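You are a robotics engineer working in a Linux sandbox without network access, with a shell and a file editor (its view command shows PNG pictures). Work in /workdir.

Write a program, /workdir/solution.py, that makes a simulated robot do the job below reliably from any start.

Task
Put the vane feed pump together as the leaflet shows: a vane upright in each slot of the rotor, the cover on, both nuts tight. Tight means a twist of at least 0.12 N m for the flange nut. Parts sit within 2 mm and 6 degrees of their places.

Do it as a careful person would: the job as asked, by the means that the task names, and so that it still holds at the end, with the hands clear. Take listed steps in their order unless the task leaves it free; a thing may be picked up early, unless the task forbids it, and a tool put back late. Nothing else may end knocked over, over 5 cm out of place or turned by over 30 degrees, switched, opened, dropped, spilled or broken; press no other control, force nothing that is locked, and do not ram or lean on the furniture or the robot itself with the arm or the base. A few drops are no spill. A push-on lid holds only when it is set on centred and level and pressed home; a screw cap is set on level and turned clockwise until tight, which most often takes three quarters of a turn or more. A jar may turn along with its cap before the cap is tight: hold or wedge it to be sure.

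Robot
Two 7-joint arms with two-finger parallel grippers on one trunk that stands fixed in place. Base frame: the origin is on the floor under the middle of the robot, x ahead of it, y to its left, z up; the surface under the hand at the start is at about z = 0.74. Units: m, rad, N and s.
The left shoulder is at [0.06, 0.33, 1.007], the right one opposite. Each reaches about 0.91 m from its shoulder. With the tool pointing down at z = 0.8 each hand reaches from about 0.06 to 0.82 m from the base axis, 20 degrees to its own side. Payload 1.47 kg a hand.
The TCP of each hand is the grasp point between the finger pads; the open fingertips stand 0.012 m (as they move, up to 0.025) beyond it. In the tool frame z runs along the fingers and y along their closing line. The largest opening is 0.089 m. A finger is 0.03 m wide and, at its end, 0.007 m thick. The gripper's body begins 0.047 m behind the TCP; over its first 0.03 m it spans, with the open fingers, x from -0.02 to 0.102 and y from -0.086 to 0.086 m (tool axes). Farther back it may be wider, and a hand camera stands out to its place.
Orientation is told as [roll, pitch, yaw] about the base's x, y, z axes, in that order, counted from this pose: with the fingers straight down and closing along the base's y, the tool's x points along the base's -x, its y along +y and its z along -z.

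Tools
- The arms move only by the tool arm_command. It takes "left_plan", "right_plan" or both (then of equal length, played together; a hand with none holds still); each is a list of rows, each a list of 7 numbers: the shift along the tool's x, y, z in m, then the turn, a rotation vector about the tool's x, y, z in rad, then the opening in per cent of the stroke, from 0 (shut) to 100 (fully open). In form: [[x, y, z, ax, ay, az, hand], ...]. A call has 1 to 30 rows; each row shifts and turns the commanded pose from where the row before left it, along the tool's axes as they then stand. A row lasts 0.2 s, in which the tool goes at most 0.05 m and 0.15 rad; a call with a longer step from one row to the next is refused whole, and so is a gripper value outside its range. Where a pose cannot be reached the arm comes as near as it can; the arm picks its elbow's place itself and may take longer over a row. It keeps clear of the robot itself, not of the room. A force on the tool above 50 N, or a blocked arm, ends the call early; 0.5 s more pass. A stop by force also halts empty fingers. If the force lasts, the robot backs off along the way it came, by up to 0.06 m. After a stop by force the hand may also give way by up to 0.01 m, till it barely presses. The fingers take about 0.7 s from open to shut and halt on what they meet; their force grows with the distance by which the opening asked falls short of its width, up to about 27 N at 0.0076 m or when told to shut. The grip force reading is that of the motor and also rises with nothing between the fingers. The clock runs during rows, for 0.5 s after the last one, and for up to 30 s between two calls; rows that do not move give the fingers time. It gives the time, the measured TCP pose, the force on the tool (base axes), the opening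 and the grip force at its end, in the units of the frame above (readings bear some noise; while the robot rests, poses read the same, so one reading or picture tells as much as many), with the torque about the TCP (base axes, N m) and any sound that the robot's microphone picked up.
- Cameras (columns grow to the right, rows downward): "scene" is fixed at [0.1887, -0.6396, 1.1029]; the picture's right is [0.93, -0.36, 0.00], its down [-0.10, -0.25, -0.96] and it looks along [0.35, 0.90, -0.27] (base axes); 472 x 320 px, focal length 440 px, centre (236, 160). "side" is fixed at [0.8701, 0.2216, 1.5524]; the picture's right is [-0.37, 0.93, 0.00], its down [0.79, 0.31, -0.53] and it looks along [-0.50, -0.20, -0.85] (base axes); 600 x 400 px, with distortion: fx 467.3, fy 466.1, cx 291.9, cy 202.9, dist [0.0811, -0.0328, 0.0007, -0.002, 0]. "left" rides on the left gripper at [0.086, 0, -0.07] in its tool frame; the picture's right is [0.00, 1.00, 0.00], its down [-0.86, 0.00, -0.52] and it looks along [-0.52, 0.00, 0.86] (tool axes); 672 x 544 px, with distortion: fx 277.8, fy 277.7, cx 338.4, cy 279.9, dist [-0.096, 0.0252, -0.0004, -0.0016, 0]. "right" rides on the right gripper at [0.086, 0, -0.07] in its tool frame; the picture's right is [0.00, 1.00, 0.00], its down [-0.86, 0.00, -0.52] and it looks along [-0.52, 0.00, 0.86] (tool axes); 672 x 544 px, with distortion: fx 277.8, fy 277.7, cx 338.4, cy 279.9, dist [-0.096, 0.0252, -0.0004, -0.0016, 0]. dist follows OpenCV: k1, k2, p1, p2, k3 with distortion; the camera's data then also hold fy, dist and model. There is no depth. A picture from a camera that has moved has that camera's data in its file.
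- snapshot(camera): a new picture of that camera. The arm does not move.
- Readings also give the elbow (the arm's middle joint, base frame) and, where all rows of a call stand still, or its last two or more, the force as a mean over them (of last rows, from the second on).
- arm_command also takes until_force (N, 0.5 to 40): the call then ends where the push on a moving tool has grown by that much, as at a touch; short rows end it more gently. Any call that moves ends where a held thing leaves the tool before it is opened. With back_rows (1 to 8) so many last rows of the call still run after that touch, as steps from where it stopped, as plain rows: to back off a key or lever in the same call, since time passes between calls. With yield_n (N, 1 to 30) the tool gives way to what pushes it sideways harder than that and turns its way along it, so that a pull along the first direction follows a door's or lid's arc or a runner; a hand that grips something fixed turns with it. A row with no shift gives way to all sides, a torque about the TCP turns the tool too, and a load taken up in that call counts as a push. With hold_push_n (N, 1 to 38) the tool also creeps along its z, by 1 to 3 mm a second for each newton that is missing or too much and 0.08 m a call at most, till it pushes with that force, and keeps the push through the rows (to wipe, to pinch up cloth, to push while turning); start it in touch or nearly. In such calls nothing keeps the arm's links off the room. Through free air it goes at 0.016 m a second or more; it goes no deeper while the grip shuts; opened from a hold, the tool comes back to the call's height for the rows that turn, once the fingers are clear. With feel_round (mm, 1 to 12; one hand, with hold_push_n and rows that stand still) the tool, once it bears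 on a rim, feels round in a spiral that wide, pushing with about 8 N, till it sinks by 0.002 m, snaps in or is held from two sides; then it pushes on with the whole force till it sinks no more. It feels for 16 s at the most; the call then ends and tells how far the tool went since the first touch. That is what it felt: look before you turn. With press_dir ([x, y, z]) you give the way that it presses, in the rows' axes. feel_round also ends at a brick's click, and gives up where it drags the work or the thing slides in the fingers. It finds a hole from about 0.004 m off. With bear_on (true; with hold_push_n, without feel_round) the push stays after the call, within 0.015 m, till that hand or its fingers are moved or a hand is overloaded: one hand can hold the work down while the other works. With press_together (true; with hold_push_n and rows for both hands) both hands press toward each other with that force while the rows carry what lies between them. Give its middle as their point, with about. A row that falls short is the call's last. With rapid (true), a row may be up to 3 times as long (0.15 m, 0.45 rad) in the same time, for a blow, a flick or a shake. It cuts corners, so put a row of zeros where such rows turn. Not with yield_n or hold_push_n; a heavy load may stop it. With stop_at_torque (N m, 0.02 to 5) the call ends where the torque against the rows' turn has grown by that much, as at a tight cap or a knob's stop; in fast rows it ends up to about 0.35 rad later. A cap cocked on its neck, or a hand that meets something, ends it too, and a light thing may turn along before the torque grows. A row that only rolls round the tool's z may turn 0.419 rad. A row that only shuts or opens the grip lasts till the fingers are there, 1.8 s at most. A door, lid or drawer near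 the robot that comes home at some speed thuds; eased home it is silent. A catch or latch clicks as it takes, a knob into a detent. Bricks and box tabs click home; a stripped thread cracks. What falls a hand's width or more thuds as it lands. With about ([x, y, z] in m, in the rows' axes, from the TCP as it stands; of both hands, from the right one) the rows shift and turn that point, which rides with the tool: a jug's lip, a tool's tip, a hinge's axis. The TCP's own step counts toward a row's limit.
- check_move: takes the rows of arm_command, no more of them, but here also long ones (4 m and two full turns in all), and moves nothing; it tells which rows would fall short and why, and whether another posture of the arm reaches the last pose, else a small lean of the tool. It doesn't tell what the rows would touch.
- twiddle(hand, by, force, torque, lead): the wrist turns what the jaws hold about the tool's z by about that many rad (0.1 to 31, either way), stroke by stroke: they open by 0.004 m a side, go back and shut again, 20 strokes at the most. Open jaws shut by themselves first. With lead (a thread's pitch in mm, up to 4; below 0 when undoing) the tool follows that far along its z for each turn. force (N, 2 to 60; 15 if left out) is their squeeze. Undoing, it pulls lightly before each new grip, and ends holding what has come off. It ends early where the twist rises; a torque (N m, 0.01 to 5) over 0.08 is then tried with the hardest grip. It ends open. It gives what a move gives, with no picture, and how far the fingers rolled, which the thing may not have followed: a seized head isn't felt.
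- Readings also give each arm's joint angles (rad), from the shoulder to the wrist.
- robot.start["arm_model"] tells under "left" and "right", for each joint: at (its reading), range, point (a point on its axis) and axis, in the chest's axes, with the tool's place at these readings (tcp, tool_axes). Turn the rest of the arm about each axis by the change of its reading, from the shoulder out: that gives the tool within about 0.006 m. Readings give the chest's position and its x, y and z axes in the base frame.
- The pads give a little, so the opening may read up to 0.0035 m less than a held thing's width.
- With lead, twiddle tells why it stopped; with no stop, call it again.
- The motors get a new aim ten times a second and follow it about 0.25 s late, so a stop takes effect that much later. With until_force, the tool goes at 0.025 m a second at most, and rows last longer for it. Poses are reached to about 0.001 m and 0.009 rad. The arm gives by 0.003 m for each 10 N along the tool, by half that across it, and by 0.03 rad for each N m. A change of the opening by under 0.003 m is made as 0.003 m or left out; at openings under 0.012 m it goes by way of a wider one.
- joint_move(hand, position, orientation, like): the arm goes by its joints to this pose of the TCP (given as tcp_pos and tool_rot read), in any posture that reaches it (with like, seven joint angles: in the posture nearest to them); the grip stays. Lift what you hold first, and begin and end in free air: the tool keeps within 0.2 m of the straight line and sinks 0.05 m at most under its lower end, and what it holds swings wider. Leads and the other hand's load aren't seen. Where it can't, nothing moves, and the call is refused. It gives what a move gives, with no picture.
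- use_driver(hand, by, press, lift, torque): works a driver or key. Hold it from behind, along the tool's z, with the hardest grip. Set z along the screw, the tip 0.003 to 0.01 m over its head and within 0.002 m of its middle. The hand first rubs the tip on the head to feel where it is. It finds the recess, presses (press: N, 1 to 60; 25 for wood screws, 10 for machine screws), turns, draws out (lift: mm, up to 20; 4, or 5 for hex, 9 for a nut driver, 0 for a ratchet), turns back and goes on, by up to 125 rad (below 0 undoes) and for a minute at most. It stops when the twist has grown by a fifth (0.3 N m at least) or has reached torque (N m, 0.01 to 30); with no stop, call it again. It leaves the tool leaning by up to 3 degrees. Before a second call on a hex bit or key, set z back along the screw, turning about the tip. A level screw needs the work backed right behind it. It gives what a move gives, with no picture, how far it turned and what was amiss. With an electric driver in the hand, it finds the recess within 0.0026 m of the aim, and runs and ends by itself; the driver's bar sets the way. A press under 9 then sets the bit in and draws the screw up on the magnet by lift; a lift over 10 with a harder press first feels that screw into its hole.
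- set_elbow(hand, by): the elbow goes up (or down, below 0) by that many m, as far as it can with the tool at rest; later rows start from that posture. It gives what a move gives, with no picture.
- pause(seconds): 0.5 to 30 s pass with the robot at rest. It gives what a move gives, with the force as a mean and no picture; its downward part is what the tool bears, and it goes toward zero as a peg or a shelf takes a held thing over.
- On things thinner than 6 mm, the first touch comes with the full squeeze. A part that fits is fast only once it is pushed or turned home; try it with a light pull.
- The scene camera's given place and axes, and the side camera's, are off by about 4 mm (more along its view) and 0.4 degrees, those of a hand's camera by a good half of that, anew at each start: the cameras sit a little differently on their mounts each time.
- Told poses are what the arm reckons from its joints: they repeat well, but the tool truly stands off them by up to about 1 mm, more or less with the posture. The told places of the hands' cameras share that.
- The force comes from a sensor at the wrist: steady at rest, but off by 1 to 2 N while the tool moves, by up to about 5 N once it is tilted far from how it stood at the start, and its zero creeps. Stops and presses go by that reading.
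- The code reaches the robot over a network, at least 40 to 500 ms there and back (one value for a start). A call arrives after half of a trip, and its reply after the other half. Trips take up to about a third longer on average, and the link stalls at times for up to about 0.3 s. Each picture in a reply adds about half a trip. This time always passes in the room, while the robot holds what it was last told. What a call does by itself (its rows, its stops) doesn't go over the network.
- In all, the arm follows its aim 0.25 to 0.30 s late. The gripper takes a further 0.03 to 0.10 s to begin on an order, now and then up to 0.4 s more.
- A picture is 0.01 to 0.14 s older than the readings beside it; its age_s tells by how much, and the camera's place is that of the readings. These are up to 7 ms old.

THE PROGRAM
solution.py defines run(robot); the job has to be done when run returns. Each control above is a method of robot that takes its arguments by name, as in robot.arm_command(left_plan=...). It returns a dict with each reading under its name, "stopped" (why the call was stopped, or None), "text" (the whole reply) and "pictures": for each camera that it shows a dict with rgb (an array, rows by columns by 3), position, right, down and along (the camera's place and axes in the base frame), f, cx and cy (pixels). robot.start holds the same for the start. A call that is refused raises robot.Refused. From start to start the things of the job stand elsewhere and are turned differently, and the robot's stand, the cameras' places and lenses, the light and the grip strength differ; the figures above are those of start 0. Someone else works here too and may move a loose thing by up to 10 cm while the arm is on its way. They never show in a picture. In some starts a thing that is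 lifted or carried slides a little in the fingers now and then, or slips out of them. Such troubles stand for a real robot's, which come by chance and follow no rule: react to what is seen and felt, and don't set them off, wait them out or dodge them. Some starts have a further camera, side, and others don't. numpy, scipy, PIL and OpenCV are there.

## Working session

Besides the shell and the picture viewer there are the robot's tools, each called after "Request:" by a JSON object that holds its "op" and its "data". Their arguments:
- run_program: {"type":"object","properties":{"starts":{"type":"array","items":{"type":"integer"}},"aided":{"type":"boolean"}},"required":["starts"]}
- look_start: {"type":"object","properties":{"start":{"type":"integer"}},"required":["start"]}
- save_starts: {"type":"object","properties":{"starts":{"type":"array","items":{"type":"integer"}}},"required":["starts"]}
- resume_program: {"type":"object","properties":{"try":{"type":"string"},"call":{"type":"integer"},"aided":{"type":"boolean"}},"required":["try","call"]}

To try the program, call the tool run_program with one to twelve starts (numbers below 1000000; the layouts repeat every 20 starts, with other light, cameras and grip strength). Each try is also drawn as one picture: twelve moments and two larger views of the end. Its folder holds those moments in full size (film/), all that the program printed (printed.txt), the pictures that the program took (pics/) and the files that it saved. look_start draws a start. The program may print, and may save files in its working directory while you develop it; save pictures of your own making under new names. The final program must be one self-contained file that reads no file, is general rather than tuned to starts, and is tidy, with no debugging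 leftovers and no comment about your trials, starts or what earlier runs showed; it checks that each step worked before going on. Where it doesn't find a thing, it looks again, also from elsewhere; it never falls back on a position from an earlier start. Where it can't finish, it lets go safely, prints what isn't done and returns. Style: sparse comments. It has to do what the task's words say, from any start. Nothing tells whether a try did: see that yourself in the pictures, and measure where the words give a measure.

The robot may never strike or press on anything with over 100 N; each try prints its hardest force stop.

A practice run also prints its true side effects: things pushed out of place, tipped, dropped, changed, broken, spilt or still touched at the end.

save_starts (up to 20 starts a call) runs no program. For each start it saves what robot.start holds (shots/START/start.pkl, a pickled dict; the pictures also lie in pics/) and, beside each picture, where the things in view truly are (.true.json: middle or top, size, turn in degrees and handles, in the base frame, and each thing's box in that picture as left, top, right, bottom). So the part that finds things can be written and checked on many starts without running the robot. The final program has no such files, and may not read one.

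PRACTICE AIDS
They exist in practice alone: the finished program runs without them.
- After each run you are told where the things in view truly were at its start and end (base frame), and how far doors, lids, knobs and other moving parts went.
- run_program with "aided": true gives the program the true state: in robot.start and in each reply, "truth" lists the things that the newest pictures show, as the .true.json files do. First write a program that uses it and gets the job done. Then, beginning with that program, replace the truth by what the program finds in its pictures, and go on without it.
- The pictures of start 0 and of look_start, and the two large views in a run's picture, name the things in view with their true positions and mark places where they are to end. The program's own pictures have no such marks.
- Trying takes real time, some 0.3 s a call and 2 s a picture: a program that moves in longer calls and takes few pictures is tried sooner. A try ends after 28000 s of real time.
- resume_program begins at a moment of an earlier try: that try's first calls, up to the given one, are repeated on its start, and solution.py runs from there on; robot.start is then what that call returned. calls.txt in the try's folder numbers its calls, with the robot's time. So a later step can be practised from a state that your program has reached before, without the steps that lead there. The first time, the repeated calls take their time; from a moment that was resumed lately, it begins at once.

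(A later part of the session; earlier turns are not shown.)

```bash
cd /workdir/dev; cat src/35_find.py src/40_arm.py
```

```text
def find_board(housing, views):
    poses = [housing.pose.moved(z=BOARD_Z - HOUSING_Z).turned(z=flip).along(x=-35 * MM) for flip in (0, PI)]
    pose = max((search(BOARD, p, lattice(30 * MM, MM), views, [housing]) for p in poses), key=lambda t: t[0])[1]
    return refine(BOARD, pose, views, [housing], STANDING).pose


def wood_colour(views, board, others):
    points = board @ (lattice(0.1, 0.01) * (1, 2, 1))
    return np.median(np.vstack([sample(v.hues, v.project(points[v.sees(points, others)])) for v in views]), axis=0)


def colour_map(views, heights, others, hidden=()):
    """The colours at these heights over the grid, from the views that see each cell; known things of the hidden
    colours are left out."""
    points = GRID.points(heights)
    total, count = np.zeros(GRID.size + (4,), np.float32), np.zeros(GRID.size, np.float32)
    for view in views:
        veil = np.zeros(view.clear.shape, np.float32)
        for top, slab, colour in slabs_upward(others):
            view.paint(veil, slab, 9.0 if colour in hidden else top)
        uv = view.project(points)
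        seen = sample(cv2.dilate(veil, np.ones((5, 5), np.uint8)), uv, cv2.INTER_NEAREST) < points[..., 2]
        weight = seen * sample(view.clear, uv, cv2.INTER_NEAREST) * unit(view.camera.pos - points)[..., 2] ** 6
        total += sample(view.colours, uv) * weight[..., None]
        count += weight
    return total / (count[..., None] + 0.01)


def disc(radius):
    return cv2.getStructuringElement(cv2.MORPH_ELLIPSE, (2 * round(radius / GRID.cell) + 1,) * 2)


def large_patches(mask):
    """The patches of a mask that are wider than any part, without their thin offshoots."""
    mask = cv2.morphologyEx(mask.astype(np.uint8), cv2.MORPH_CLOSE, disc(2 * MM))
    patches = cv2.morphologyEx(mask, cv2.MORPH_OPEN, disc(42 * MM))
    for _ in range(12):
        patches = cv2.dilate(patches, disc(2 * MM)) & mask
    return cv2.morphologyEx(patches, cv2.MORPH_OPEN, disc(8 * MM)) > 0


def floor_map(board):
    return GRID.paint(np.full(GRID.size, TABLE_Z, np.float32), board @ BOARD.corners, BOARD_Z)


def clutter_map(colours, board):
    """Heights over the table to keep above: flat cardboard is low, anything else may rise steeply."""
    beside = floor_map(board) < BOARD_Z - MM
    bare = colours[..., MAT] > 0.5
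    labels = ndimage.label(bare & beside)[0]
    bare = labels == np.bincount(labels[labels > 0], minlength=1).argmax()
    card = large_patches(beside & (colours.sum(2) < 0.4))
    things = large_patches(beside & ~bare & ~card)
    ahead = GRID.points(0)[..., 0] < board.pos[0] - 0.11
    drop = things & ahead & (ndimage.uniform_filter(colours[..., DARK], 15) > 0.4)
    depth = ndimage.distance_transform_edt(things & ~drop) * GRID.cell
    return np.where(depth > 0, np.clip(15 * MM + 1.5 * depth, 35 * MM, 0.2), CARD * card), things


# What a part looks like from above, the usual way first: colours, inner and outer radius and height (mm).
METAL = (STEEL, DARK)
LOOKS = {COVER: [((*METAL, BRONZE), 0, 32, 16), ((BRONZE,), 0, 10, 30)],
         RING: [(METAL, 22, 27, 7), ((DARK,), 22, 27, 12), (METAL, 0, 12, 30)],
         ROTOR: [(METAL, 0, 18, 7), (METAL, 0, 10, 22)],
         NUT: [(METAL, 0, 7.5, 7), ((DARK,), 0, 7.5, 7)],
         VANE: [((BRONZE,), 0, 4.5, 7), ((BRONZE,), 0, 4.5, 3)]}


def blob_scores(views, heights, others, look):
    """How much more of a part's colour there is on its footprint than round it, for each grid cell."""
    colours, inner, outer, height = look
    seen = colour_map(views, heights[FINE.index(GRID.points(0))] + height * MM, others, colours)
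    r = np.linalg.norm(np.indices((51, 51)) - 25, axis=0) * GRID.cell / MM
    on, off = (r >= inner) & (r <= outer), (r < inner - 8) | ((r > outer + 7) & (r < outer + 13))
    return cv2.filter2D(seen[..., colours].max(2), -1, on / on.sum() - off / off.sum())


def spins(period, step):
    return [turn(z=a) for a in np.radians(np.arange(0, period, step))]


def attitudes(shape):
    """The ways that a part can rest on a flat top."""
    ways = {RING: [((0, 0), 1, 1), ((PI / 2, 0), 180, 10)],
            ROTOR: [((0, 0), 90, 10), ((PI / 2, 0), 180, 15)],
            VANE: [((0, 0), 180, 15), ((PI / 2, 0), 180, 15), ((0, PI / 2), 180, 15)],
            COVER: [((0, 0), 180, 10), ((PI, 0), 180, 15)],
            NUT: [((0, 0), 60, 15), ((PI, 0), 60, 15), ((1.74, 0), 360, 20), ((0, 1.64), 360, 20)]}[shape]
    return [spin @ turn(*tilt) for tilt, period, step in ways for spin in spins(period, step)]


def resting(shape, rot, xy, floor):
    return Pose((*xy, floor - (shape.corners @ rot[2]).min()), rot)


def resting_poses(shape, xy, heights):
    """Poses that lie flat on what is round this place, and poses that lean against something higher."""
    around = lattice(shape.radius + 4 * MM, MM)
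    under, bearings = heights[FINE.index(around + (*xy, 0))], unit(around)
    near = np.linalg.norm(around, axis=1) < max(8 * MM, 0.6 * shape.radius)
    levels, counts = np.unique(under[near], return_counts=True)
    flat = [resting(shape, rot, xy, z) for z in levels[np.argsort(-counts)[:3]] for rot in attitudes(shape)]
    levels, counts = np.unique(under, return_counts=True)
    big, leaning = shape not in SMALL, []
    for z, spin in itertools.product(levels[np.argsort(-counts)[:3]], spins(360, 45)):
        high, side = under > z + 2 * MM, bearings @ spin[:, 0]
        propped = high[side > 0.9].any() and not high[side < -0.9].all()
        leaning += [resting(shape, spin @ turn(y=-lean) @ spin.T @ rot, xy, z)
                    for rot in attitudes(shape) if not big or abs(rot[2, 2]) > 0.9
                    if propped or (shape is COVER and rot[2, 2] < 0)
                    for lean in np.arange(0.2, 1.2 if big else 0.7, 0.22)]
    return flat, leaning


def seated_poses(shape, seats):
    """Poses of a part that has fallen into one of these seats, and of one that has stuck on the way in."""
    on_thread = [seat.moved(z=7.5 * MM) @ Pose(rot=spin) for seat in seats for spin in spins(60, 15)]
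    leans = [np.eye(3)] + [turn(*spin[0] * lean) for spin in spins(360, 45) for lean in (0.18, 0.36, 0.54)]
    stuck = [Pose(seat.pos + UP * height, lean @ turn(z=spin) @ seat.rot)
             for seat in seats for height in np.arange(3 * MM, ENTRY[shape] + 3 * MM, 4 * MM) for lean in leans
             for spin in ((0,) if shape in (RING, VANE) else (-0.4, -0.2, 0, 0.2, 0.4))]
    return on_thread if shape is NUT else seats, stuck


def best_views(views, point, others, most):
    seeing = [v for v in views if v.sees(point + lattice(8 * MM, 8 * MM), others).mean() > 0.7]
    return sorted(seeing, key=lambda v: np.linalg.norm(v.camera.pos - point))[:most]


def overlap(part, solids):
    """The share of a part's edges that lie well inside other things."""
    points = (part.pose @ part.shape.points[::3])[:, None] + 1.5 * MM * np.vstack([np.eye(3), -np.eye(3)])
    return sum(solid.shape.contains(solid.pose.inv() @ points).all(1).mean() for solid in solids)


def beside_edges(view, bodies):
    """The view without the pixels on the edges of these bodies."""
    rest = copy.copy(view)
    rest.clear = view.clear.copy()
    for body in bodies:
        points, tangents = visible_edges(body.shape, body.pose, view, [b for b in bodies if b is not body])
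        ends = np.stack([view.project(points + tangents * body.shape.step * way) for way in (-0.5, 0.5)], 1)
        cv2.polylines(rest.clear, list(np.round(ends).astype(np.int32)), False, 0, 6 if body.shape is PLATE else 2)
    return rest


def colour_misfit(part, views, others, least=0.75):
    """How much bronze is missing on a vane, and how much shows round its outline."""
    if part.shape is not VANE:
        return 0.0
    points, on, off = part.pose @ VANE.bulk, [np.zeros(4)], [np.zeros(4)]
    for view in views:
        own, shown = view.paint(np.zeros_like(view.clear), part.corners, 1), np.zeros_like(view.clear)
        u, v = np.round(view.project(points[view.sees(points, others)])).astype(int).T
        shown[v, u], known = 1, own.copy()
        for slab in (slab for _, slab, colour in slabs_upward(others) if colour == BRONZE):
            view.paint(known, slab, 1)
        rim = cv2.dilate(own, None, iterations=5) & ~cv2.dilate(known, None, iterations=2) & view.clear
        on.extend(view.colours[cv2.erode(own, None) & shown > 0])
        off.extend(view.colours[rim > 0])
    on, off = np.mean(on, axis=0), np.mean(off, axis=0)
    # On the green mat, bronze looks as pale as wood.
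    bronze = max(on[BRONZE], (1 - on[STEEL] - on[MAT]) * ramp(off[MAT], 0.35, 0.6))
    return max(least - bronze, 0.0) + 2 * max(off[BRONZE] - 0.06, 0.0)


def find_in_hand(shape, held, view, others):
    """The part between the fingers: as it was gripped, cocked, or slid along them."""
    def merit(body):
        change = departure(tool @ held, body.pose)
        return (body.support - 2 * colour_misfit(body, [view], others, 1.0)
                - 15 * np.linalg.norm(change[:3]) - np.linalg.norm(held.rot @ change[3:] * (4, 0.3, 1)))

    def fit(pose):
        return refine(shape, pose, [view], others, IN_HAND, (3, 2, 2, 1.5), Pose(pose.pos, tool.rot), 10)

    tool = view.tool
    pinch = Pose((held.pos[0], 0, fingertip(view.width) - 4 * MM))
    starts = [pinch.along(z=z * MM).turned(roll, pitch) @ pinch.inv() @ held
              for z in range(-4, 9, 2) for roll in (-0.07, 0, 0.07) for pitch in np.arange(-3, 4) * 0.1]
    nearby = lattice(MM, MM)[:, [0, 2, 1]] @ tool.rot.T
    scores = [search(shape, tool @ pose, nearby, [view], others)[0] for pose in starts]
    fits = [fit(tool @ held)] + [fit(tool @ starts[k]) for k in np.argsort(scores)[-8:]]
    best = max(fits, key=lambda body: merit(body) + 0.08 * (body is fits[0]))
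    note("  in hand", hd(held, tool.inv() @ best.pose), best.support, *(() if best is fits[0] else ("rather than", hd(held, tool.inv() @ fits[0].pose), fits[0].support)))
    return best


# ---------------------------------------------------------------- arms

TRAVEL_Z = HOUSING_Z + 82 * MM
SWING_Z = HOUSING_Z + 0.17
WRIST = 0.247
TORQUE, PITCH = 0.18, 1.25 * MM


class Arm:
    def __init__(self, robot, hand):
        self.robot, self.hand = robot, hand
        self.side = 1 if hand == "left" else -1
        start = robot.start
        chest = Pose(start["chest position"], np.array(start["chest axes"]).T)
        self.shoulder = chest @ start["arm_model"][hand]["point"][0]
        self.mount, self.bias, self.wood = CAMERA, np.zeros(3), np.zeros(3)
        self.opening = self.asked = 100.0
        self.parked, self.load = False, None
        self.read(start)
        self.aim = self.pose

    def read(self, reply):
        rot = Rotation.from_euler("xyz", reply[self.hand + "_tool_rot"]).as_matrix() @ TOOL_DOWN
        self.pose = Pose(reply[self.hand + "_tcp_pos"] + self.bias, rot)
        self.width = reply[self.hand + "_width"]
        note("", end="") or setattr(self, "force", np.array(reply[self.hand + "_wrist_force"]))
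        self.joints = np.array(reply[self.hand + "_joint angles"])
        self.halted = bool(reply["stopped"]) or "stopped in row" in reply["text"]

    def shift_frame(self, shift):
        self.bias = self.bias + shift
        self.pose, self.aim = self.pose.moved(*shift), self.aim.moved(*shift)

    def bearing(self, pos):
        return math.atan2(pos[1] - self.shoulder[1], pos[0] - self.shoulder[0])

    def roll(self, pose, near=PI):
        """The last joint's angle for a pose, roughly: 0 and 2 pi lie at its two stops."""
        level = turn(*-swing(-UP, pose.rot[:, 2])) @ pose.rot @ TOOL_DOWN
        roll = self.side * (math.atan2(level[1, 0], level[0, 0]) - self.bearing(pose.pos))
        return near + (roll - near + PI) % (2 * PI) - PI

    @property
    def twist(self):
        """How far the first joint has wandered from the line of the arm."""
        return abs(self.joints[0] + self.side * self.bearing(self.pose.pos))

    def upright(self, pos, roll):
        return pointing_down(pos, self.bearing(pos) + self.side * roll)

    def stretch(self, pose):
        """Distance from the shoulder to the wrist."""
        axis = pose.rot[:, 2]
        span = pose.pos - WRIST * axis - self.shoulder
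        return np.linalg.norm(span - 0.076 * unit(span - (span @ axis) * axis))

    def slew(self, pose):
        """How far a level tool points away from the line of the arm, positive across the body."""
        heading = math.atan2(pose.rot[1, 2], pose.rot[0, 2])
        return -self.side * ((heading - self.bearing(pose.pos) + PI) % (2 * PI) - PI)

    def effort(self, pose):
        """A cost for the posture that this pose needs; infinite if it is out of reach."""
        lean, stretch, roll = PI - pose.tilt, self.stretch(pose), abs(self.roll(pose) - PI)
        if lean > 1.2:
            slew = abs(self.slew(pose))
            cost, able = 4 * abs(slew - 0.9), 0.6 < slew < 1.25
        else:
            cramped = apart(pose @ (0, 0, -WRIST), self.shoulder) < 0.22
            cost, able = 0.15 * roll, lean < 0.95 and roll < PI - 0.25 - 1.3 * lean and not cramped
        return cost + 25 * max(stretch - 0.57, 0) if able and stretch < 0.638 else np.inf

    def line(self, start, goal, step, near):
        """Poses from start to goal, turning the way that keeps the last joint off its stops."""
        rolls = np.array([self.roll(start, near), self.roll(goal)])
        yaws = np.array([self.bearing(start.pos), self.bearing(goal.pos)]) + self.side * rolls
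        leans = swing(-UP, start.rot[:, 2]), swing(-UP, goal.rot[:, 2])
        angle = abs(yaws[1] - yaws[0]) + np.linalg.norm(leans[1] - leans[0])
        n = max(1, math.ceil(max(np.linalg.norm(goal.pos - start.pos) / step, angle / 0.145)))
        return [Pose(start.pos + f * (goal.pos - start.pos),
                     turn(*(leans[0] + f * (leans[1] - leans[0])))
                     @ turn(z=yaws[0] + f * (yaws[1] - yaws[0])) @ TOOL_DOWN)
                for f in np.arange(1, n + 1) / n]

    def path(self, goals, step):
        poses, near = [self.aim], self.joints[6] + PI
        for goal in goals:
            if len(poses) > 1:
                poses.append(poses[-1])
            poses += self.line(poses[-1], goal, step, near)
            near = PI
        return poses

    def rows(self, poses):
        steps = [a.inv() @ b for a, b in zip(poses, poses[1:])]
        return [[*map(float, s.pos), *map(float, rotvec(s.rot)), self.opening] for s in steps]

    def command(self, poses, **options):
        self.asked = self.opening
        self.read(self.robot.arm_command(**{self.hand + "_plan": self.rows(poses)}, **options))
        self.track(poses[-1])

    def track(self, aim):
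        """Keep the notion of the commanded pose in step with the readings, and mind what is held."""
        off = aim.inv() @ self.pose
        self.aim = Pose(self.pose.pos if self.halted or np.linalg.norm(off.pos) > 2.5 * MM else aim.pos,
                        self.pose.rot if np.linalg.norm(rotvec(off.rot)) > 0.02 else aim.rot)
        if self.load and not self.holds(self.load):
            self.load = None
            raise Slip

    def holds(self, width):
        return 0.55 * width - MM < self.width < width + 2.5 * MM

    def at(self, pose):
        return np.abs(departure(pose, self.pose) * (1, 1, 1, 0.08, 0.08, 0.08)).max() < 5 * MM

    def move(self, *goals, step=0.04, rest=0, **options):
        """Go through the goals; False if the move was stopped on the way."""
        self.parked = False
        poses = self.path(goals, step)
        poses = [self.aim] * (self.opening != self.asked) + poses + [poses[-1]] * rest
        for i in range(0, len(poses) - 1, 30):
            self.command(poses[i:i + 31], **options)
            if self.halted:
                return False
        return True

    def travel(self, goal):
        """Go to the goal by way of a height that clears the pump; True if the hand got there."""
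        def raised(pose):
            return [Pose((*pose.pos[:2], height), pose.rot)] * bool(pose.pos[2] < height - 8 * MM)

        for again in (False, True):
            if goal.tilt > 2 and (again or (self.twist > 1.1 and not self.load)):
                self.straighten()
            height = TRAVEL_Z + 35 * MM * max(math.sin(p.tilt) for p in (self.aim, goal)) ** 2
            over = (raised(goal) + [goal])[0]
            self.move(*raised(self.aim), over, rest=2, step=0.025 if self.load else 0.04)
            if over is not goal and self.at(over) and not self.move(goal, rest=2, step=0.01, until_force=12):
                note("  TRAVEL touched", self.pose.pos / MM, self.force)
                return False
            if self.at(goal):
                return True
            note("  TRAVEL short", self.hand, goal.pos / MM, dd(goal, self.pose), self.joints)
        return False

    def rise(self, ahead=0.0):
        """Go straight up to the travelling height, or ahead by so much once clear of the loose parts."""
        self.move(self.aim.moved(z=10 * MM), step=5 * MM)
        top = Pose((*self.aim.pos[:2], max(self.aim.pos[2] + 20 * MM, TRAVEL_Z)), self.aim.rot)
        self.move(*[self.aim.moved(z=40 * MM)] * bool(ahead), top.moved(x=ahead))

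    def creep(self, goal, force=5, step=3 * MM):
        """Go slowly to the goal or to a touch; False at a touch."""
        return self.move(goal, step=step, until_force=force)

    def descend(self, goal, height):
        """Come straight down on the goal, taking out at this height what the arm strays sideways."""
        if not self.creep(goal.moved(z=height + 3 * MM)):
            return False
        goal = goal.moved(*(goal.pos - self.pose.pos) * (0.8, 0.8, 0))
        return self.move(goal.moved(z=height), goal, step=3 * MM, until_force=5)

    def feel(self):
        self.command([self.aim] * 3, hold_push_n=10, feel_round=3)
        self.aim = Pose(self.pose.pos, self.aim.rot)

    def rub(self, shift):
        """Go sideways by this shift while bearing on what is under the fingertips."""
        self.command(self.path([self.aim, self.aim.moved(*shift)], 2 * MM), hold_push_n=4)
        self.aim = Pose(self.pose.pos, self.aim.rot)

    def repose(self, pose, like):
        """Change over to the posture nearest to these joint angles, high above the bench."""
        angles = Rotation.from_matrix(pose.rot @ TOOL_DOWN).as_euler("xyz")
        try:
            self.read(self.robot.joint_move(hand=self.hand, position=(pose.pos - self.bias).tolist(),
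                                            orientation=angles.tolist(), like=[float(q) for q in like]))
        except self.robot.Refused:
            note("  REFUSED", self.hand, self.joints, np.array(like), str(__import__("sys").exc_info()[1])[:100])
            return False
        note("  repose", self.hand, self.joints, self.halted)
        self.aim = self.pose
        self.track(self.pose)
        return not self.halted

    def turn_level(self, pose):
        """Bring the tool level above the pose, with the wrist on top so that the forearm stays high."""
        way, azimuth = np.sign(self.slew(pose)), -self.side * self.bearing(pose.pos)
        like = [azimuth + 0.3 * way, 1.0, -0.8 * way, 2.0, 2.3 * way, 1.95, -2.5 * way]
        high = Pose((*pose.pos[:2], SWING_Z), pose.rot)
        for roll in (PI, PI - way):
            if self.travel(self.upright(high.pos, roll)) and self.repose(high.turned(y=-0.05), like):
                return self.joints[5] > 0.3
            self.turn_down()
        return False

    def turn_down(self, roll=PI):
        """Bring the tool to point down, in the arm's plainest posture."""
        pose = self.upright((*self.aim.pos[:2], SWING_Z), roll)
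        if abs(self.aim.pos[2] - SWING_Z) > 5 * MM:
            self.move(Pose(pose.pos, self.aim.rot))
        if not self.repose(pose, [-self.side * self.bearing(pose.pos), 0.2, 0.0, 1.7, 0.0, 1.4, roll - PI]):
            self.move(pose)

    def straighten(self):
        """Untwist the arm, at the distance where its upper arm stands upright and the hand swings least."""
        note("  straighten", self.hand, self.joints)
        roll = float(np.clip(self.roll(self.aim, self.joints[6] + PI), 0.8, 2 * PI - 0.8))
        spot = self.shoulder[:2] + (0.36, -0.2 * self.side)
        self.move(Pose((*self.aim.pos[:2], max(self.aim.pos[2], SWING_Z)), self.aim.rot),
                  self.upright((*spot, SWING_Z), roll))
        self.turn_down(roll)

    def twiddle(self, by, force=15, torque=TORQUE):
        """Turn the nut between the fingers; tells why that stopped, if it did."""
        lead = math.copysign(PITCH / MM, by)
        reply = self.robot.twiddle(hand=self.hand, by=float(by), force=force, torque=torque, lead=lead)
        self.read(reply)
        self.open(self.width)
        self.aim, self.asked = self.pose, self.opening
        note("  twiddle", by, reply.get("fingers rolled"), reply.get("strokes"), reply["stopped"], self.force)
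        return reply["stopped"] or ""

    def open(self, width):
        """Ask for this opening from the next move on."""
        self.opening, self.load = float(np.clip(100 * width / STROKE, 0, 100)), None

    def grip(self, width):
        self.open(width)
        self.command([self.aim] * 3)

    def look(self):
        return View(self.robot.snapshot(camera=self.hand)["pictures"][self.hand], self)

    def park(self):
        if not self.parked:
            roll = float(np.clip(self.joints[6] + PI, 0.8, 2 * PI - 0.8))
            self.travel(self.upright(self.shoulder + (0.27, 0.03 * self.side, 0.03), roll))
            self.parked = True
```

```bash
cd /workdir/dev; cat src/50_bench.py
```

```text
# ---------------------------------------------------------------- the bench

KIT = {COVER: 1, RING: 1, ROTOR: 1, NUT: 2, VANE: 4}
SURE, CLEAR = 0.55, 0.72

# Camera places from the housing (y toward the arm's own side), the TCP's height over it, and the tool's yaw.
STATIONS = [(-0.15, 0.14, 0.12, 0.3), (-0.11, 0.0, 0.08, 0.3), (0.0, -0.08, 0.08, 1.57),
            (0.09, 0.0, 0.08, 3.14), (0.09, 0.15, 0.12, 3.14)]
FAR_STATIONS = [(0.05, 0.27, 0.17, 2.6), (0.0, 0.08, 0.15, 1.57), (-0.1, 0.27, 0.17, 1.2), (-0.2, 0.05, 0.17, 0.6)]


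class Bench:
    """Where the housing, the board and the parts are, in a frame that both arms are registered to."""

    def __init__(self, robot):
        self.robot = robot
        self.arms = [Arm(robot, hand) for hand in ("right", "left")]
        self.housing = self.board = self.clutter = self.searchable = None
        self.loose, self.fitted, self.hints, self.phantoms, self.mishaps = [], [], [], [], []

    @property
    def fixed(self):
        return [self.housing, Body(PLATE, self.housing.pose)] + self.fitted

    @property
    def to_fit(self):
        return STEPS[len(self.fitted):]

    def bodies(self, but=None):
        return [body for body in self.fixed + self.loose if body is not but]

    def fitted_part(self, shape):
        return next(body for body in self.fitted if body.shape is shape)

    def use(self, arm):
        for other in self.arms:
            if other is not arm:
                other.park()

    def posture_cost(self, arm, tool):
        """The effort of a pose and of the way to it, raised where a move has failed before."""
        history = sum((1 + (who is arm)) * (0.7 + 2 * (np.linalg.norm(old.rot - tool.rot) < 0.5))
                      for who, old in self.mishaps if apart(old.pos, tool.pos) < 20 * MM)
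        return history + max(arm.effort(tool), arm.effort(tool.moved(z=max(0.02, TRAVEL_Z - tool.pos[2]))))

    def hand_for(self, pos):
        """The better arm for pointing down at this place, with the other one out of its way, and its pose there."""
        arm, tool = min(((arm, arm.upright(pos, PI)) for arm in self.arms),
                        key=lambda choice: self.posture_cost(*choice) + 0.7 * choice[0].parked)
        self.use(arm)
        return arm, tool

    def look_from(self, arm, xy, z, yaw):
        """A picture with the camera above xy, or as near to that as the arm can."""
        pose = pointing_down((*xy, z), yaw).along(x=-CAMERA.pos[0])
        reach = np.clip(apart(pose.pos, arm.shoulder), 0.25, 0.69)
        pose.pos[:2] = arm.shoulder[:2] + reach * unit(pose.pos[:2] - arm.shoulder[:2])
        self.use(arm)
        arm.open(STROKE)
        arm.travel(arm.upright(pose.pos, np.clip(arm.roll(pose), 0.4, 2 * PI - 0.4)))
        return arm.look()

    def look_at(self, arm, spot):
        """Review what lies at a spot, from two sides."""
        yaw = arm.bearing(spot) + arm.side * float(np.clip(arm.joints[6] + PI, 1.3, 2 * PI - 1.3))
        self.review([self.look_from(arm, (spot - turn(z=a) @ (0.04, 0, 0))[:2], HOUSING_Z + 0.11, a)
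                     for a in (yaw - 0.8, yaw + 0.8)])

    def tour(self, arm, stations):
        if abs(arm.joints[6] + PI - stations[-1][3]) < abs(arm.joints[6] + PI - stations[0][3]):
            stations = stations[::-1]
        return [self.look_from(arm, self.housing.pos[:2] + (x, y * arm.side), HOUSING_Z + z, yaw * arm.side)
                for x, y, z, yaw in stations]

    def find_housing(self):
        self.housing = find_housing([View(self.robot.start["pictures"][arm.hand], arm) for arm in self.arms])
        for arm, x, y in itertools.product(self.arms, (0.4, 0.55), (0.0, 0.2)):
            if self.housing.support > SURE:
                return
            self.housing = find_housing([self.look_from(arm, (x, y * arm.side), HOUSING_Z + 0.2, 0.4 * arm.side)])
        if self.housing.support < SURE:
            raise Trouble("the housing is not to be found")

    def register(self, arm, views):
        """Calibrate the arm's camera, and shift the arm's frame so that it has the housing where the bench has."""
        arm.mount = CAMERA
        calibrate(arm, views, [], (9, 6, 4, 3, 2))
        pose = search(HOUSING, self.housing.pose, lattice(8 * MM, MM, (-4 * MM, 0, 4 * MM)), views)[1]
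        housing = clearest(refine(HOUSING, pose.turned(z=flip), views, (), LEVEL) for flip in (0, PI))
        if calibrate(arm, views, [housing]) < SURE:
            return False
        first = self.board is None
        board = Body(BOARD, find_board(housing, views) if first else self.board.moved(*housing.pos - self.housing.pos))
        calibrate(arm, views, [housing, board])
        if first:
            self.housing = Body(HOUSING, Pose((*housing.pos[:2], HOUSING_Z), level(housing.pose.rot)))
            self.board = Pose((*board.pos[:2], BOARD_Z), level(board.pose.rot))
        arm.shift_frame(self.housing.pos - housing.pos)
        arm.wood = wood_colour(views, self.board, self.fixed)
        return True

    def explore(self):
        self.find_housing()
        views = []
        for arm in self.arms:
            own = self.tour(arm, STATIONS)
            if not self.register(arm, own):
                own += self.tour(arm, FAR_STATIONS)
                if self.board is None:
                    self.housing = find_housing(own)
                if not self.register(arm, own):
                    raise Trouble("the housing cannot be measured")
            views += own
        colours = colour_map(views, TABLE_Z + 3 * MM, self.fixed)
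        self.clutter, things = clutter_map(colours, self.board)
        near = ndimage.distance_transform_edt(floor_map(self.board) < BOARD_Z - MM) * GRID.cell < 0.16
        self.searchable = near & ~ndimage.binary_dilation(things, iterations=3)
        self.spot(views)

    def missing(self, shape):
        return KIT[shape] - sum(body.shape is shape for body in self.loose + self.fitted)

    def seats(self, shape):
        """The free places of a kind of part in the pump, if it is that part's turn."""
        housing = self.housing.pose
        middle = housing.along(z=STACK / 2 - BORE_DEPTH)
        if shape not in self.to_fit[:1]:
            places = []
        elif shape is VANE:
            slots = [self.fitted_part(ROTOR).pose.turned(z=k * PI / 2) for k in range(4)]
            places = [s.along(x=(14.2 if s.rot[:, 0] @ housing.rot[:, 0] > 0.7 else 14.7) * MM) for s in slots]
        elif shape is NUT:
            places = [housing.along(y=side * STUD_Y, z=NUT_SEAT) for side in (1, -1)]
        else:
            places = [{RING: middle, ROTOR: middle.along(x=SHAFT_X), COVER: housing.along(z=COVER_GAP)}[shape]]
        return [p for p in places if all(apart(p.pos, b.pos) > 8 * MM for b in self.fitted if b.shape is shape)]

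    def best_fit(self, shape, poses, views, slack):
        """The part as it shows best, starting from these poses, with less support for what speaks against it."""
        others, big = self.bodies(), shape not in SMALL
        solids = others + [Body(BOARD, self.board)]
        bare = views if slack is IN_SEAT else [beside_edges(view, solids) for view in views]
        shifts = lattice(0 if slack is IN_SEAT else (10 if big else 5) * MM, MM)
        tried = sorted((search(shape, pose, shifts, bare[:3], others) for pose in poses), key=lambda t: -t[0])[:60]
        tried.sort(key=lambda t: t[0] * (3 * overlap(Body(shape, t[1]), solids) - 1))
        parts = [refine(shape, pose, bare, others, slack, (5, 4) * big + (3, 2, 2, 1.5)) for _, pose in tried[:6]]
        for part in parts:
            edge_on = big and all(abs(unit(view.camera.pos - part.pos) @ part.pose.rot[:, 2]) < 0.15 for view in views)
            missed = sum(np.linalg.norm(part.pos - pos) < 4 * MM for pos in self.phantoms)
            part.support -= (3 * overlap(part, solids) + colour_misfit(part, views, others)
                             + 0.2 * edge_on + 0.1 * (len(views) == 1) + 0.08 * missed)
            part.leaning = slack in (LEANING, COCKED)
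        return clearest(parts)

    def fit_part(self, shape, xy, views):
        """The likeliest of the poses that a part can have at this place."""
        heights = self.heights(ceiling=CARD)
        views = best_views(views, np.array([*xy, heights[FINE.index(xy)] + 7 * MM]), self.bodies(), 4)
        flat, leaning = resting_poses(shape, xy, heights)
        home, stuck = seated_poses(shape, [seat for seat in self.seats(shape) if apart(seat.pos, xy) < shape.radius])
        best, margin = Body(shape, Pose()), 0.1 if shape in SMALL else 0.02
        for poses, slack, lead in ((home, IN_SEAT, 0), (flat, STANDING, 0.1 * bool(home)), (stuck, COCKED, margin),
                                   (leaning, LEANING, margin)):
            if views and poses and best.support < CLEAR:
                part = self.best_fit(shape, poses, views, slack)
                note("     ", len(poses), part.pos / MM, round(math.degrees(part.pose.tilt)), part.support)
                best = part if part.support > best.support + lead * (not best.leaning) else best
        return best

    def suspects(self, shape, views):
        """The places where these views suggest a part of this kind."""
        for look in LOOKS[shape]:
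            scores = blob_scores(views, self.heights(ceiling=CARD), self.bodies(), look) * self.searchable
            yield from GRID.peaks(scores, 12 * MM, 0.25, self.missing(shape) + 2)
        yield from (seat.pos[:2] for seat in self.seats(shape))

    def spot(self, views):
        """Look in these views for the parts whose places are not known."""
        for shape in filter(self.missing, KIT):
            doubtful = []
            for xy in self.suspects(shape, views):
                note("    try", NAMES[shape], xy / MM)
                part = self.fit_part(shape, xy, views)
                (self.accept if part.support > SURE + 0.07 else doubtful.append)(part)
                if not self.missing(shape):
                    break
            for part in sorted(doubtful, key=lambda part: -part.support):
                self.accept(part)

    def accept(self, part):
        """Take a find for a loose part, or keep it as a hint if it is not sure."""
        if any(body.shape is part.shape and apart(body.pos, part.pos) < 7 * MM for body in self.loose):
            return
        if part.support > SURE and self.missing(part.shape):
            self.loose.append(part)
            self.hints = [hint for hint in self.hints if apart(hint.pos, part.pos) > 15 * MM]
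            note("  spot", NAMES[part.shape], part.pos / MM, math.degrees(part.pose.tilt), part.support, part.leaning)
        elif part.support > 0.3:
            self.hints.append(part)

    def known(self, shape):
        return [part for part in self.loose if part.shape is shape]

    def follow_hints(self, shape):
        for _ in range(2):
            hints = [hint for hint in self.hints if hint.shape is shape]
            if hints and not self.known(shape):
                spot = clearest(hints).pos
                note("  HINT", spot / MM, clearest(hints).support)
                self.look_at(self.hand_for((*spot[:2], TRAVEL_Z))[0], spot)
                self.hints = [hint for hint in self.hints if apart(hint.pos, spot) > 15 * MM]

    def find(self, shape):
        """The loose parts of this kind; if none is known, look closely at what may be one, and all round."""
        views = []
        self.follow_hints(shape)
        for stations, arm in itertools.product((STATIONS, FAR_STATIONS), sorted(self.arms, key=lambda a: a.parked)):
            if not self.known(shape):
                note("  TOUR", arm.hand)
                views += self.tour(arm, stations)
                self.review(views)
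                self.follow_hints(shape)
        return self.known(shape)

    def doubt(self, part):
        self.loose.remove(part)
        self.phantoms.append(part.pos)

    def locate(self, part, views):
        """Measure a part anew; False if the last view does not show it as it was taken to lie."""
        others, slack = self.bodies(part), LEANING if part.leaning else FLAT
        pose = resting(part.shape, part.pose.rot, part.pos[:2], part.floor)
        starts = [pose, search(part.shape, pose, lattice(3 * MM, MM), views[-1:], others)[1]]
        seen = clearest(refine(part.shape, start, views[-1:], others, slack, (3, 2, 2, 1.5)) for start in starts)
        if seen.support < 0.5:
            note("  not there", dd(part.pose, seen.pose), seen.support)
            self.doubt(part)
            self.review(views[-1:])
            return False
        if len(views) > 1:
            both = clearest(refine(part.shape, start, views, others, slack, (3, 2, 1.5)) for start in starts)
            seen = both if both.support > seen.support - 0.17 else seen
        note("  locate", dd(part.pose, seen.pose), seen.support)
        part.pose = seen.pose
        if part.leaning and part.shape in SMALL:
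            self.loose.remove(part)
            anew = self.fit_part(part.shape, part.pos[:2], views)
            self.loose.append(anew if anew.support > max(SURE, seen.support - 0.12) and not anew.leaning else part)
        return part in self.loose

    def review(self, views):
        """Forget the loose parts that these views show to be gone, and look for them anew."""
        for part in list(self.loose):
            seeing = best_views(views, part.pos, self.bodies(part), 3)
            if seeing and refine(part.shape, part.pose, seeing, self.bodies(part), KNOWN).support < 0.42:
                note("  gone", NAMES[part.shape], part.pos / MM)
                self.loose.remove(part)
        self.spot(views)

    def seen_change(self, body, guess, view, held, slack):
        """The small shift with which this view shows a fixed body; the guess, if it does not show it well."""
        others = [other for other in self.fixed if other is not body and other.shape is not PLATE] + [held]
        seen = refine(body.shape, guess @ body.pose, [view], others, slack, (3, 2, 2, 1.5))
        note("  seen", dd(guess @ body.pose, seen.pose), seen.support)
        return seen.pose @ body.pose.inv() if seen.support > 0.45 else guess

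    def heights(self, but=None, ceiling=np.inf):
        """The top of everything on the bench, seen from above, with the clutter round it cut off at the ceiling."""
        solid = np.zeros(FINE.size, np.float32)
        for top, slab, _ in slabs_upward([Body(BOARD, self.board)] + self.bodies(but)):
            FINE.paint(solid, slab, top)
        clutter = np.minimum(self.clutter, ceiling)[GRID.index(FINE.points(0))]
        return np.maximum(solid, TABLE_Z + clutter, dtype=np.float32)
```

```bash
cd /workdir/dev; cat src/60_plan.py
```

```text
# ---------------------------------------------------------------- grasps

def stance(part):
    """The frame that grips refer to: the part's own, squared up if it is small and lies on its side."""
    pose = part.pose
    if not (part.lying and part.shape in SMALL):
        return pose
    axis = unit(pose.rot[:, 2] * (1, 1, 0))
    across = np.cross(UP, axis)
    wide = part.shape is VANE and abs(pose.rot[2, 1]) > abs(pose.rot[2, 0])
    return Pose(pose.pos, np.c_[across, UP, axis] if wide else np.c_[-UP, across, axis])


class Grip:
    """A way to hold a part: the tool's pose in the part's frame, before (pose) and after (hold) it shuts.

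    The hand comes from the z of facing, closes along its y and leans by pitch about that line.
    The given point of the part (along the axes of facing) lies at side across the pads and at depth from
    their tips, all in mm. A part that is met askew turns square to the pads.
    """

    def __init__(self, width, facing, point, side, depth, pitch=0.0, skew=0.0, cost=0.0):
        self.width, self.span, self.cost = width * MM, (width + 10 * abs(skew)) * MM, cost
        self.way, rot = facing[:, 2], facing @ TOOL_DOWN @ turn(y=pitch)
        self.hold = Pose(facing @ point * MM - rot @ (side * MM, 0, fingertip(self.width) - depth * MM), rot)
        self.pose = Pose(rot=turn(*self.way * skew)) @ self.hold


SKEWS = [(0, 0), (-0.24, 2.8), (0.24, 2.8)]
PITCHES = (-0.55, -0.3, 0.3, 0.55)


def grips_from_above(shape, pitches=(0.0,)):
    """Grips on the upper end of an upright part; each table lists choices with their costs."""
    spins = {RING: [(54, a, 0) for a in range(0, 360, 15)],
             ROTOR: [(38.6, a + b, 1.0 * (b > 0)) for a in range(0, 360, 90) for b in (0, 25, 45, 65)],
             VANE: [(6, 0, 0), (6, 180, 0), (11, 90, 3), (11, 270, 3)],
             COVER: [(22, a, 0) for a in range(0, 360, 60)],
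             NUT: [(14, a, 0) for a in range(0, 360, 60)]}[shape]
    depths = {RING: [(7.5, 0), (5.5, 1)], ROTOR: [(7, 0), (5, 1)], VANE: [(7.5, 0), (6, 0.5), (4.5, 1.5)],
              COVER: [(11, 0), (8, 1)], NUT: [(7, 0), (5, 1.5)]}[shape]
    sides = {VANE: [(4, 0), (9, 0.3), (-4, 0.5), (-9, 0.8), (13, 2), (-13, 2.5)],
             NUT: [(0, 0), (7, 0.7), (-7, 1), (11, 2), (-11, 2.3), (13, 4), (-13, 4.3)]}.get(shape, [(0, 0)])
    if any(pitches):
        sides = [(0, 0), (10, 1), (-10, 1)]
    top = (0, 0, {COVER: 28.3, NUT: 6}.get(shape, 9))
    choices = itertools.product(spins, depths, sides, SKEWS if shape is NUT else SKEWS[:1], pitches)
    return [Grip(width, turn(z=math.radians(spin)), top, side, depth, pitch, skew, a + b + c + d + 4 * abs(pitch))
            for (width, spin, a), (depth, b), (side, c), (skew, d), pitch in choices]


def facings(part, quarters):
    """Level frames over a tilted part, the first with x toward its foot; each with the part's extent along its axes."""
    frame = stance(part)
    first = frame.rot.T @ turn(z=math.atan2(-frame.rot[1, 2], -frame.rot[0, 2]))
    turns = [first @ turn(z=k * PI / 2) for k in quarters]
    return [(facing, np.ptp(frame.inv() @ part.corners @ facing, axis=0) / MM) for facing in turns]


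def grips_beside_an_end(part, quarter):
    """Grips from above on a lying part that leave one end sticking out beside the pads."""
    sides = [(-13, 0), (-16, 0.5), (-18.5, 2)] if part.shape is VANE else [(-14.5, 0)]
    return [Grip(width, facing, (0, 0, 0), side, min(height / 2 - 1.3, 6), 0, skew, a + b)
            for facing, (_, width, height) in facings(part, [quarter]) for side, a in sides for skew, b in SKEWS]


def pinches(part):
    """Grips on a tilted part with whatever bit of the pads can get at it."""
    points = stance(part).inv() @ (part.pose @ part.shape.bulk) / MM
    for (facing, (_, width, _)), pitch in itertools.product(facings(part, range(4)), (0, *PITCHES)):
        x, _, z = (points @ facing @ TOOL_DOWN @ turn(y=pitch)).T
        for side, depth in itertools.product(range(-18, 19, 2), range(-6, 7)):
            covered = np.mean((abs(x + side) < 15) & (z < depth - 0.7))
            for skew, cost in SKEWS * bool(covered > 0.12):
                yield Grip(width, facing, (0, 0, 0), side, depth, pitch, skew,
                           cost + 3 * abs(pitch) + 10 * (1 - covered) ** 2)


def grips_from_beneath():
    """Grips on the cover that lies on its back: across its middle, or on an ear."""
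    places = [(67.8, a + b, 0, abs(b) / 25) for a in (90, 270) for b in (0, -25, 25)]
    places += [(25, a, x, 2) for a in (90, 270) for x in (-43.1, 43.1)]
    return [Grip(width, turn(z=math.radians(spin)) @ turn(x=PI), (x, 0, 0), side, depth, cost=a + b + c)
            for width, spin, x, a in places for side, b in ((0, 0), (8, 1), (-8, 1)) for depth, c in ((9, 0), (6, 1))]


@functools.lru_cache(None)
def hand_points(narrow, wide):
    """Points on the hand's outside while it opens from narrow to wide."""
    points = []
    for k, box in enumerate(hand_boxes(narrow, wide)):
        step, pad = (2.5 * MM, 0) if k < 4 else (7 * MM, 2 * MM)
        axes = [np.linspace(a - pad, b + pad, int((b - a) / step) + 2) for a, b in box.reshape(3, 2)]
        block = np.stack(np.meshgrid(*axes, indexing="ij"), -1)
        shell = np.ones(block.shape[:3], bool)
        shell[1:-1, 1:-1, 1:-1] = False
        points.append(block[shell])
    return np.vstack(points)


class Room:
    """How much room the hand has, from a height map grown sideways by several margins (mm)."""
    MARGINS, COSTS = (0, 1, 2, 3, 5), (np.inf, 14, 6, 2.5, 1, 0)

    def __init__(self, heights):
        self.maps = [cv2.dilate(heights, cv2.getStructuringElement(cv2.MORPH_ELLIPSE, (2 * m + 1,) * 2))
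                     for m in self.MARGINS]

    def cost(self, tool, narrow, wide, rise=0.0):
        """The cost of having the hand here, and how far it has to stay above, up to rise."""
        points = tool @ hand_points(narrow, wide)
        cells = FINE.index(points)
        overlap = np.array([(heights[cells] - points[:, 2]).max() for heights in self.maps]) + 0.4 * MM
        lift = float(np.clip(overlap[1], 0, rise))
        return self.COSTS[int((overlap <= lift + 1e-4).sum())], lift


@dataclasses.dataclass
class Plan:
    """Take the part with this grip, coming with this opening, and let it go lift above the target.

    Once it is taken, held is the part's pose in the tool frame.
    """
    arm: Arm
    part: Body
    grip: Grip
    opening: float
    target: Pose = None
    lift: float = 0.0
    cost: float = np.inf
    held: Pose = None

    @property
    def tool(self):
        return stance(self.part) @ self.grip.pose

    def over(self, height=0.0):
        """The tool backed off from the grip till the fingertips are clear of the part, and this much higher."""
        tool, way = self.tool, stance(self.part).rot @ self.grip.way
        depth = ((self.part.corners - tool @ (0, 0, fingertip(self.grip.width))) @ way).max()
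        return tool.moved(*way * (depth + 8 * MM)).moved(z=height)


def has_room(bench, plan):
    room = Room(bench.heights(but=plan.part))
    return plan.part in bench.loose and room.cost(plan.tool, plan.grip.width, plan.opening, MM)[0] < np.inf


def ways_to_take(bench, room, part, grips):
    frame = stance(part)
    for grip in grips:
        tool = frame @ grip.pose
        postures = [bench.posture_cost(arm, tool) if tool.tilt > 2.2 else np.inf for arm in bench.arms]
        if min(postures) < np.inf:
            crowding, opening = min((room.cost(tool, grip.width, grip.span + gap)[0] + cost, grip.span + gap)
                                    for gap, cost in ((8 * MM, 0), (5 * MM, 1.5)))
            for arm, posture in zip(bench.arms, postures):
                yield Plan(arm, part, grip, opening, cost=crowding + posture + grip.cost + 0.7 * arm.parked)


def plan_move(bench, part, grips, targets, rise=0.0):
    """The best way to take a part to one of the target poses, or None."""
    room, best, least = Room(bench.heights(but=part)), None, np.inf
    for plan in sorted(ways_to_take(bench, room, part, grips), key=lambda plan: plan.cost):
        arm, grip = plan.arm, plan.grip
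        if plan.cost >= least:
            break
        roll = arm.roll(plan.tool)
        for target in targets:
            tool = target @ grip.hold
            way = 0.1 * abs(arm.roll(tool) - roll) + 2 * apart(target.pos, part.pos)
            cost = plan.cost + bench.posture_cost(arm, tool) + way
            if cost < least:
                crowding, lift = room.cost(tool, grip.width, grip.width + 5 * MM, rise)
                if cost + crowding < least:
                    least = cost + crowding
                    best = dataclasses.replace(plan, target=target, lift=lift, cost=least)
    return best


def perches(bench, shape):
    """Places to stand a small part on top of the pump, which is high enough for a level hand."""
    if shape is VANE:
        base, spots = bench.fitted_part(ROTOR).pose, [(13.3, 45 + 90 * k, 9) for k in range(4)]
    else:
        base, spots = bench.housing.pose.along(z=COVER_GAP), [(23.5, a, 14.3) for a in (-30, 0, 30, 150, 180, 210)]
    points = [base @ (turn(z=math.radians(a)) @ (r * MM, 0, z * MM)) for r, a, z in spots]
    return [resting(shape, rot, point[:2], point[2]) for point in points for rot in spins(360, 10)
            if all(apart(point, body.pos) > 15 * MM for body in bench.loose if body.top > HOUSING_Z)]


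def clearings(bench, part, rot):
    """The part, turned about the vertical from rot, at the most open places on the board."""
    space = ndimage.distance_transform_edt(np.abs(bench.heights(but=part) - BOARD_Z) < MM) * FINE.cell
    places = FINE.peaks(space, 25 * MM, min(part.shape.radius + 8 * MM, 0.9 * space.max()), 4)
    return [resting(part.shape, spin @ rot, xy, BOARD_Z) for xy in places for spin in spins(360, 30)]


def plan_fit(bench, part):
    if part.upright:
        ways = spins(360, {RING: 15, ROTOR: 90, NUT: 30}.get(part.shape, 180))
        targets = [seat @ Pose(rot=way) for seat in bench.seats(part.shape) for way in ways]
        rise = {ROTOR: 9 * MM, VANE: 10 * MM}.get(part.shape, 0.0)
        return plan_move(bench, part, grips_from_above(part.shape), targets, rise)


def plan_stand(bench, part):
    """Take a lying part so that one end sticks out beside the pads, and stand it on that end."""
    if not part.lying or part.leaning or part.shape not in SMALL:
        return None
    targets = perches(bench, part.shape)
    plans = [plan_move(bench, part, grips_beside_an_end(part, 0), targets)]
    if part.shape is VANE:
        plans.append(plan_move(bench, part, grips_beside_an_end(part, 2), [t.turned(x=PI) for t in targets]))
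    return cheapest(plans)


def plan_topple(bench, part):
    """Take a nut that is on its head with a leaning hand, and put it down leaning the other way, on its side."""
    if part.shape is not NUT or part.upright or part.lying:
        return None
    plans = []
    for (facing, (_, width, _)), way in itertools.product(facings(part, range(4)), (1, -1)):
        grips = [Grip(width, facing, (0, 0, 0), -way * side, depth, 0.5 * way, cost=cost)
                 for side, depth, cost in ((0, 6, 0), (8, 0, 3))]
        rot = part.pose.rot @ turn(*facing[:, 1] * -1.12 * way)
        plans.append(plan_move(bench, part, grips, clearings(bench, part, rot), 10 * MM))
    return cheapest(plans)


def plan_lay(bench, part):
    """Pinch the highest edge of a round part that is on its rim or its back, and lay it over till it falls flat."""
    if part.upright or part.shape in SMALL:
        return None
    thickness, middle, radius = {RING: (17, 0, 27), ROTOR: (18, 0, 19.1), COVER: (14.3, 7.15, 33.9)}[part.shape]
    way = unit(part.pose.rot[2] * (1, 1, 0))
    grips = [Grip(thickness, np.c_[np.cross(face * UP, way), face * UP, way], (0, face * middle, radius), 0, 13)
             for face in (1, -1)]
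    return plan_move(bench, part, grips, clearings(bench, part, turn(*np.cross(way, UP) * 0.75)), 4 * MM)


def plan_shift(bench, part):
    """Take a part out of a tight spot in whatever way it can be held, and put it in the open."""
    choices = []
    if part.upright:
        grips = grips_from_above(part.shape) + grips_from_above(part.shape, PITCHES)
        choices.append((grips, clearings(bench, part, np.eye(3))))
    elif part.shape is COVER:
        targets = [pose for pose in clearings(bench, part, turn(y=PI - 0.35)) if pose.rot[0, 2] < -0.2]
        choices.append((grips_from_beneath(), targets))
    if not choices or (part.leaning and part.shape in SMALL):
        choices.append((pinches(part), clearings(bench, part, stance(part).rot)))
    return cheapest(plan_move(bench, part, grips, targets, 4 * MM) for grips, targets in choices)


def plan_clear(bench, part):
    """Shift another loose part that is in the way of the best grip on this one."""
    def with_only(*parts):
        scene = copy.copy(bench)
        scene.loose = [part, *parts]
        return scene

    planners = (plan_fit, plan_stand, plan_topple, plan_lay, plan_shift)
    wish = next(filter(None, (planner(with_only(), part) for planner in planners)), None)
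    blockers = [other for other in bench.loose if wish and other is not part and not has_room(with_only(other), wish)]
    return cheapest(plan_shift(bench, other) for other in blockers)


def plan_drag(bench, part):
    """Bear on the top of a part with the shut fingertips, and drag it a little way where least is in the way."""
    def blocked(way):
        path = (part.pose @ part.shape.points)[:, None] + way * np.linspace(0.1, 1, 10)[:, None]
        return np.mean(heights[FINE.index(path)] > path[..., 2] + 1.5 * MM)

    frame, heights = stance(part), bench.heights(but=part)
    top = part.corners[part.corners[:, 2] > part.top - MM].mean(0)
    grips = [Grip(0, frame.rot.T @ spin, (top - part.pos) @ spin / MM + (0, y, 0), side, 0, cost=abs(y) + abs(side) / 4)
             for spin in spins(360, 30) for side in (0, -6, 6, -11, 11) for y in (0, -3, 3)]
    ways = sorted((spin[:, 0] * 15 * MM for spin in spins(360, 30)), key=blocked)[:3]
    return plan_move(bench, part, grips, [frame.moved(*way) for way in ways])


def cheapest(plans):
    return min(filter(None, plans), key=lambda plan: plan.cost, default=None)
```

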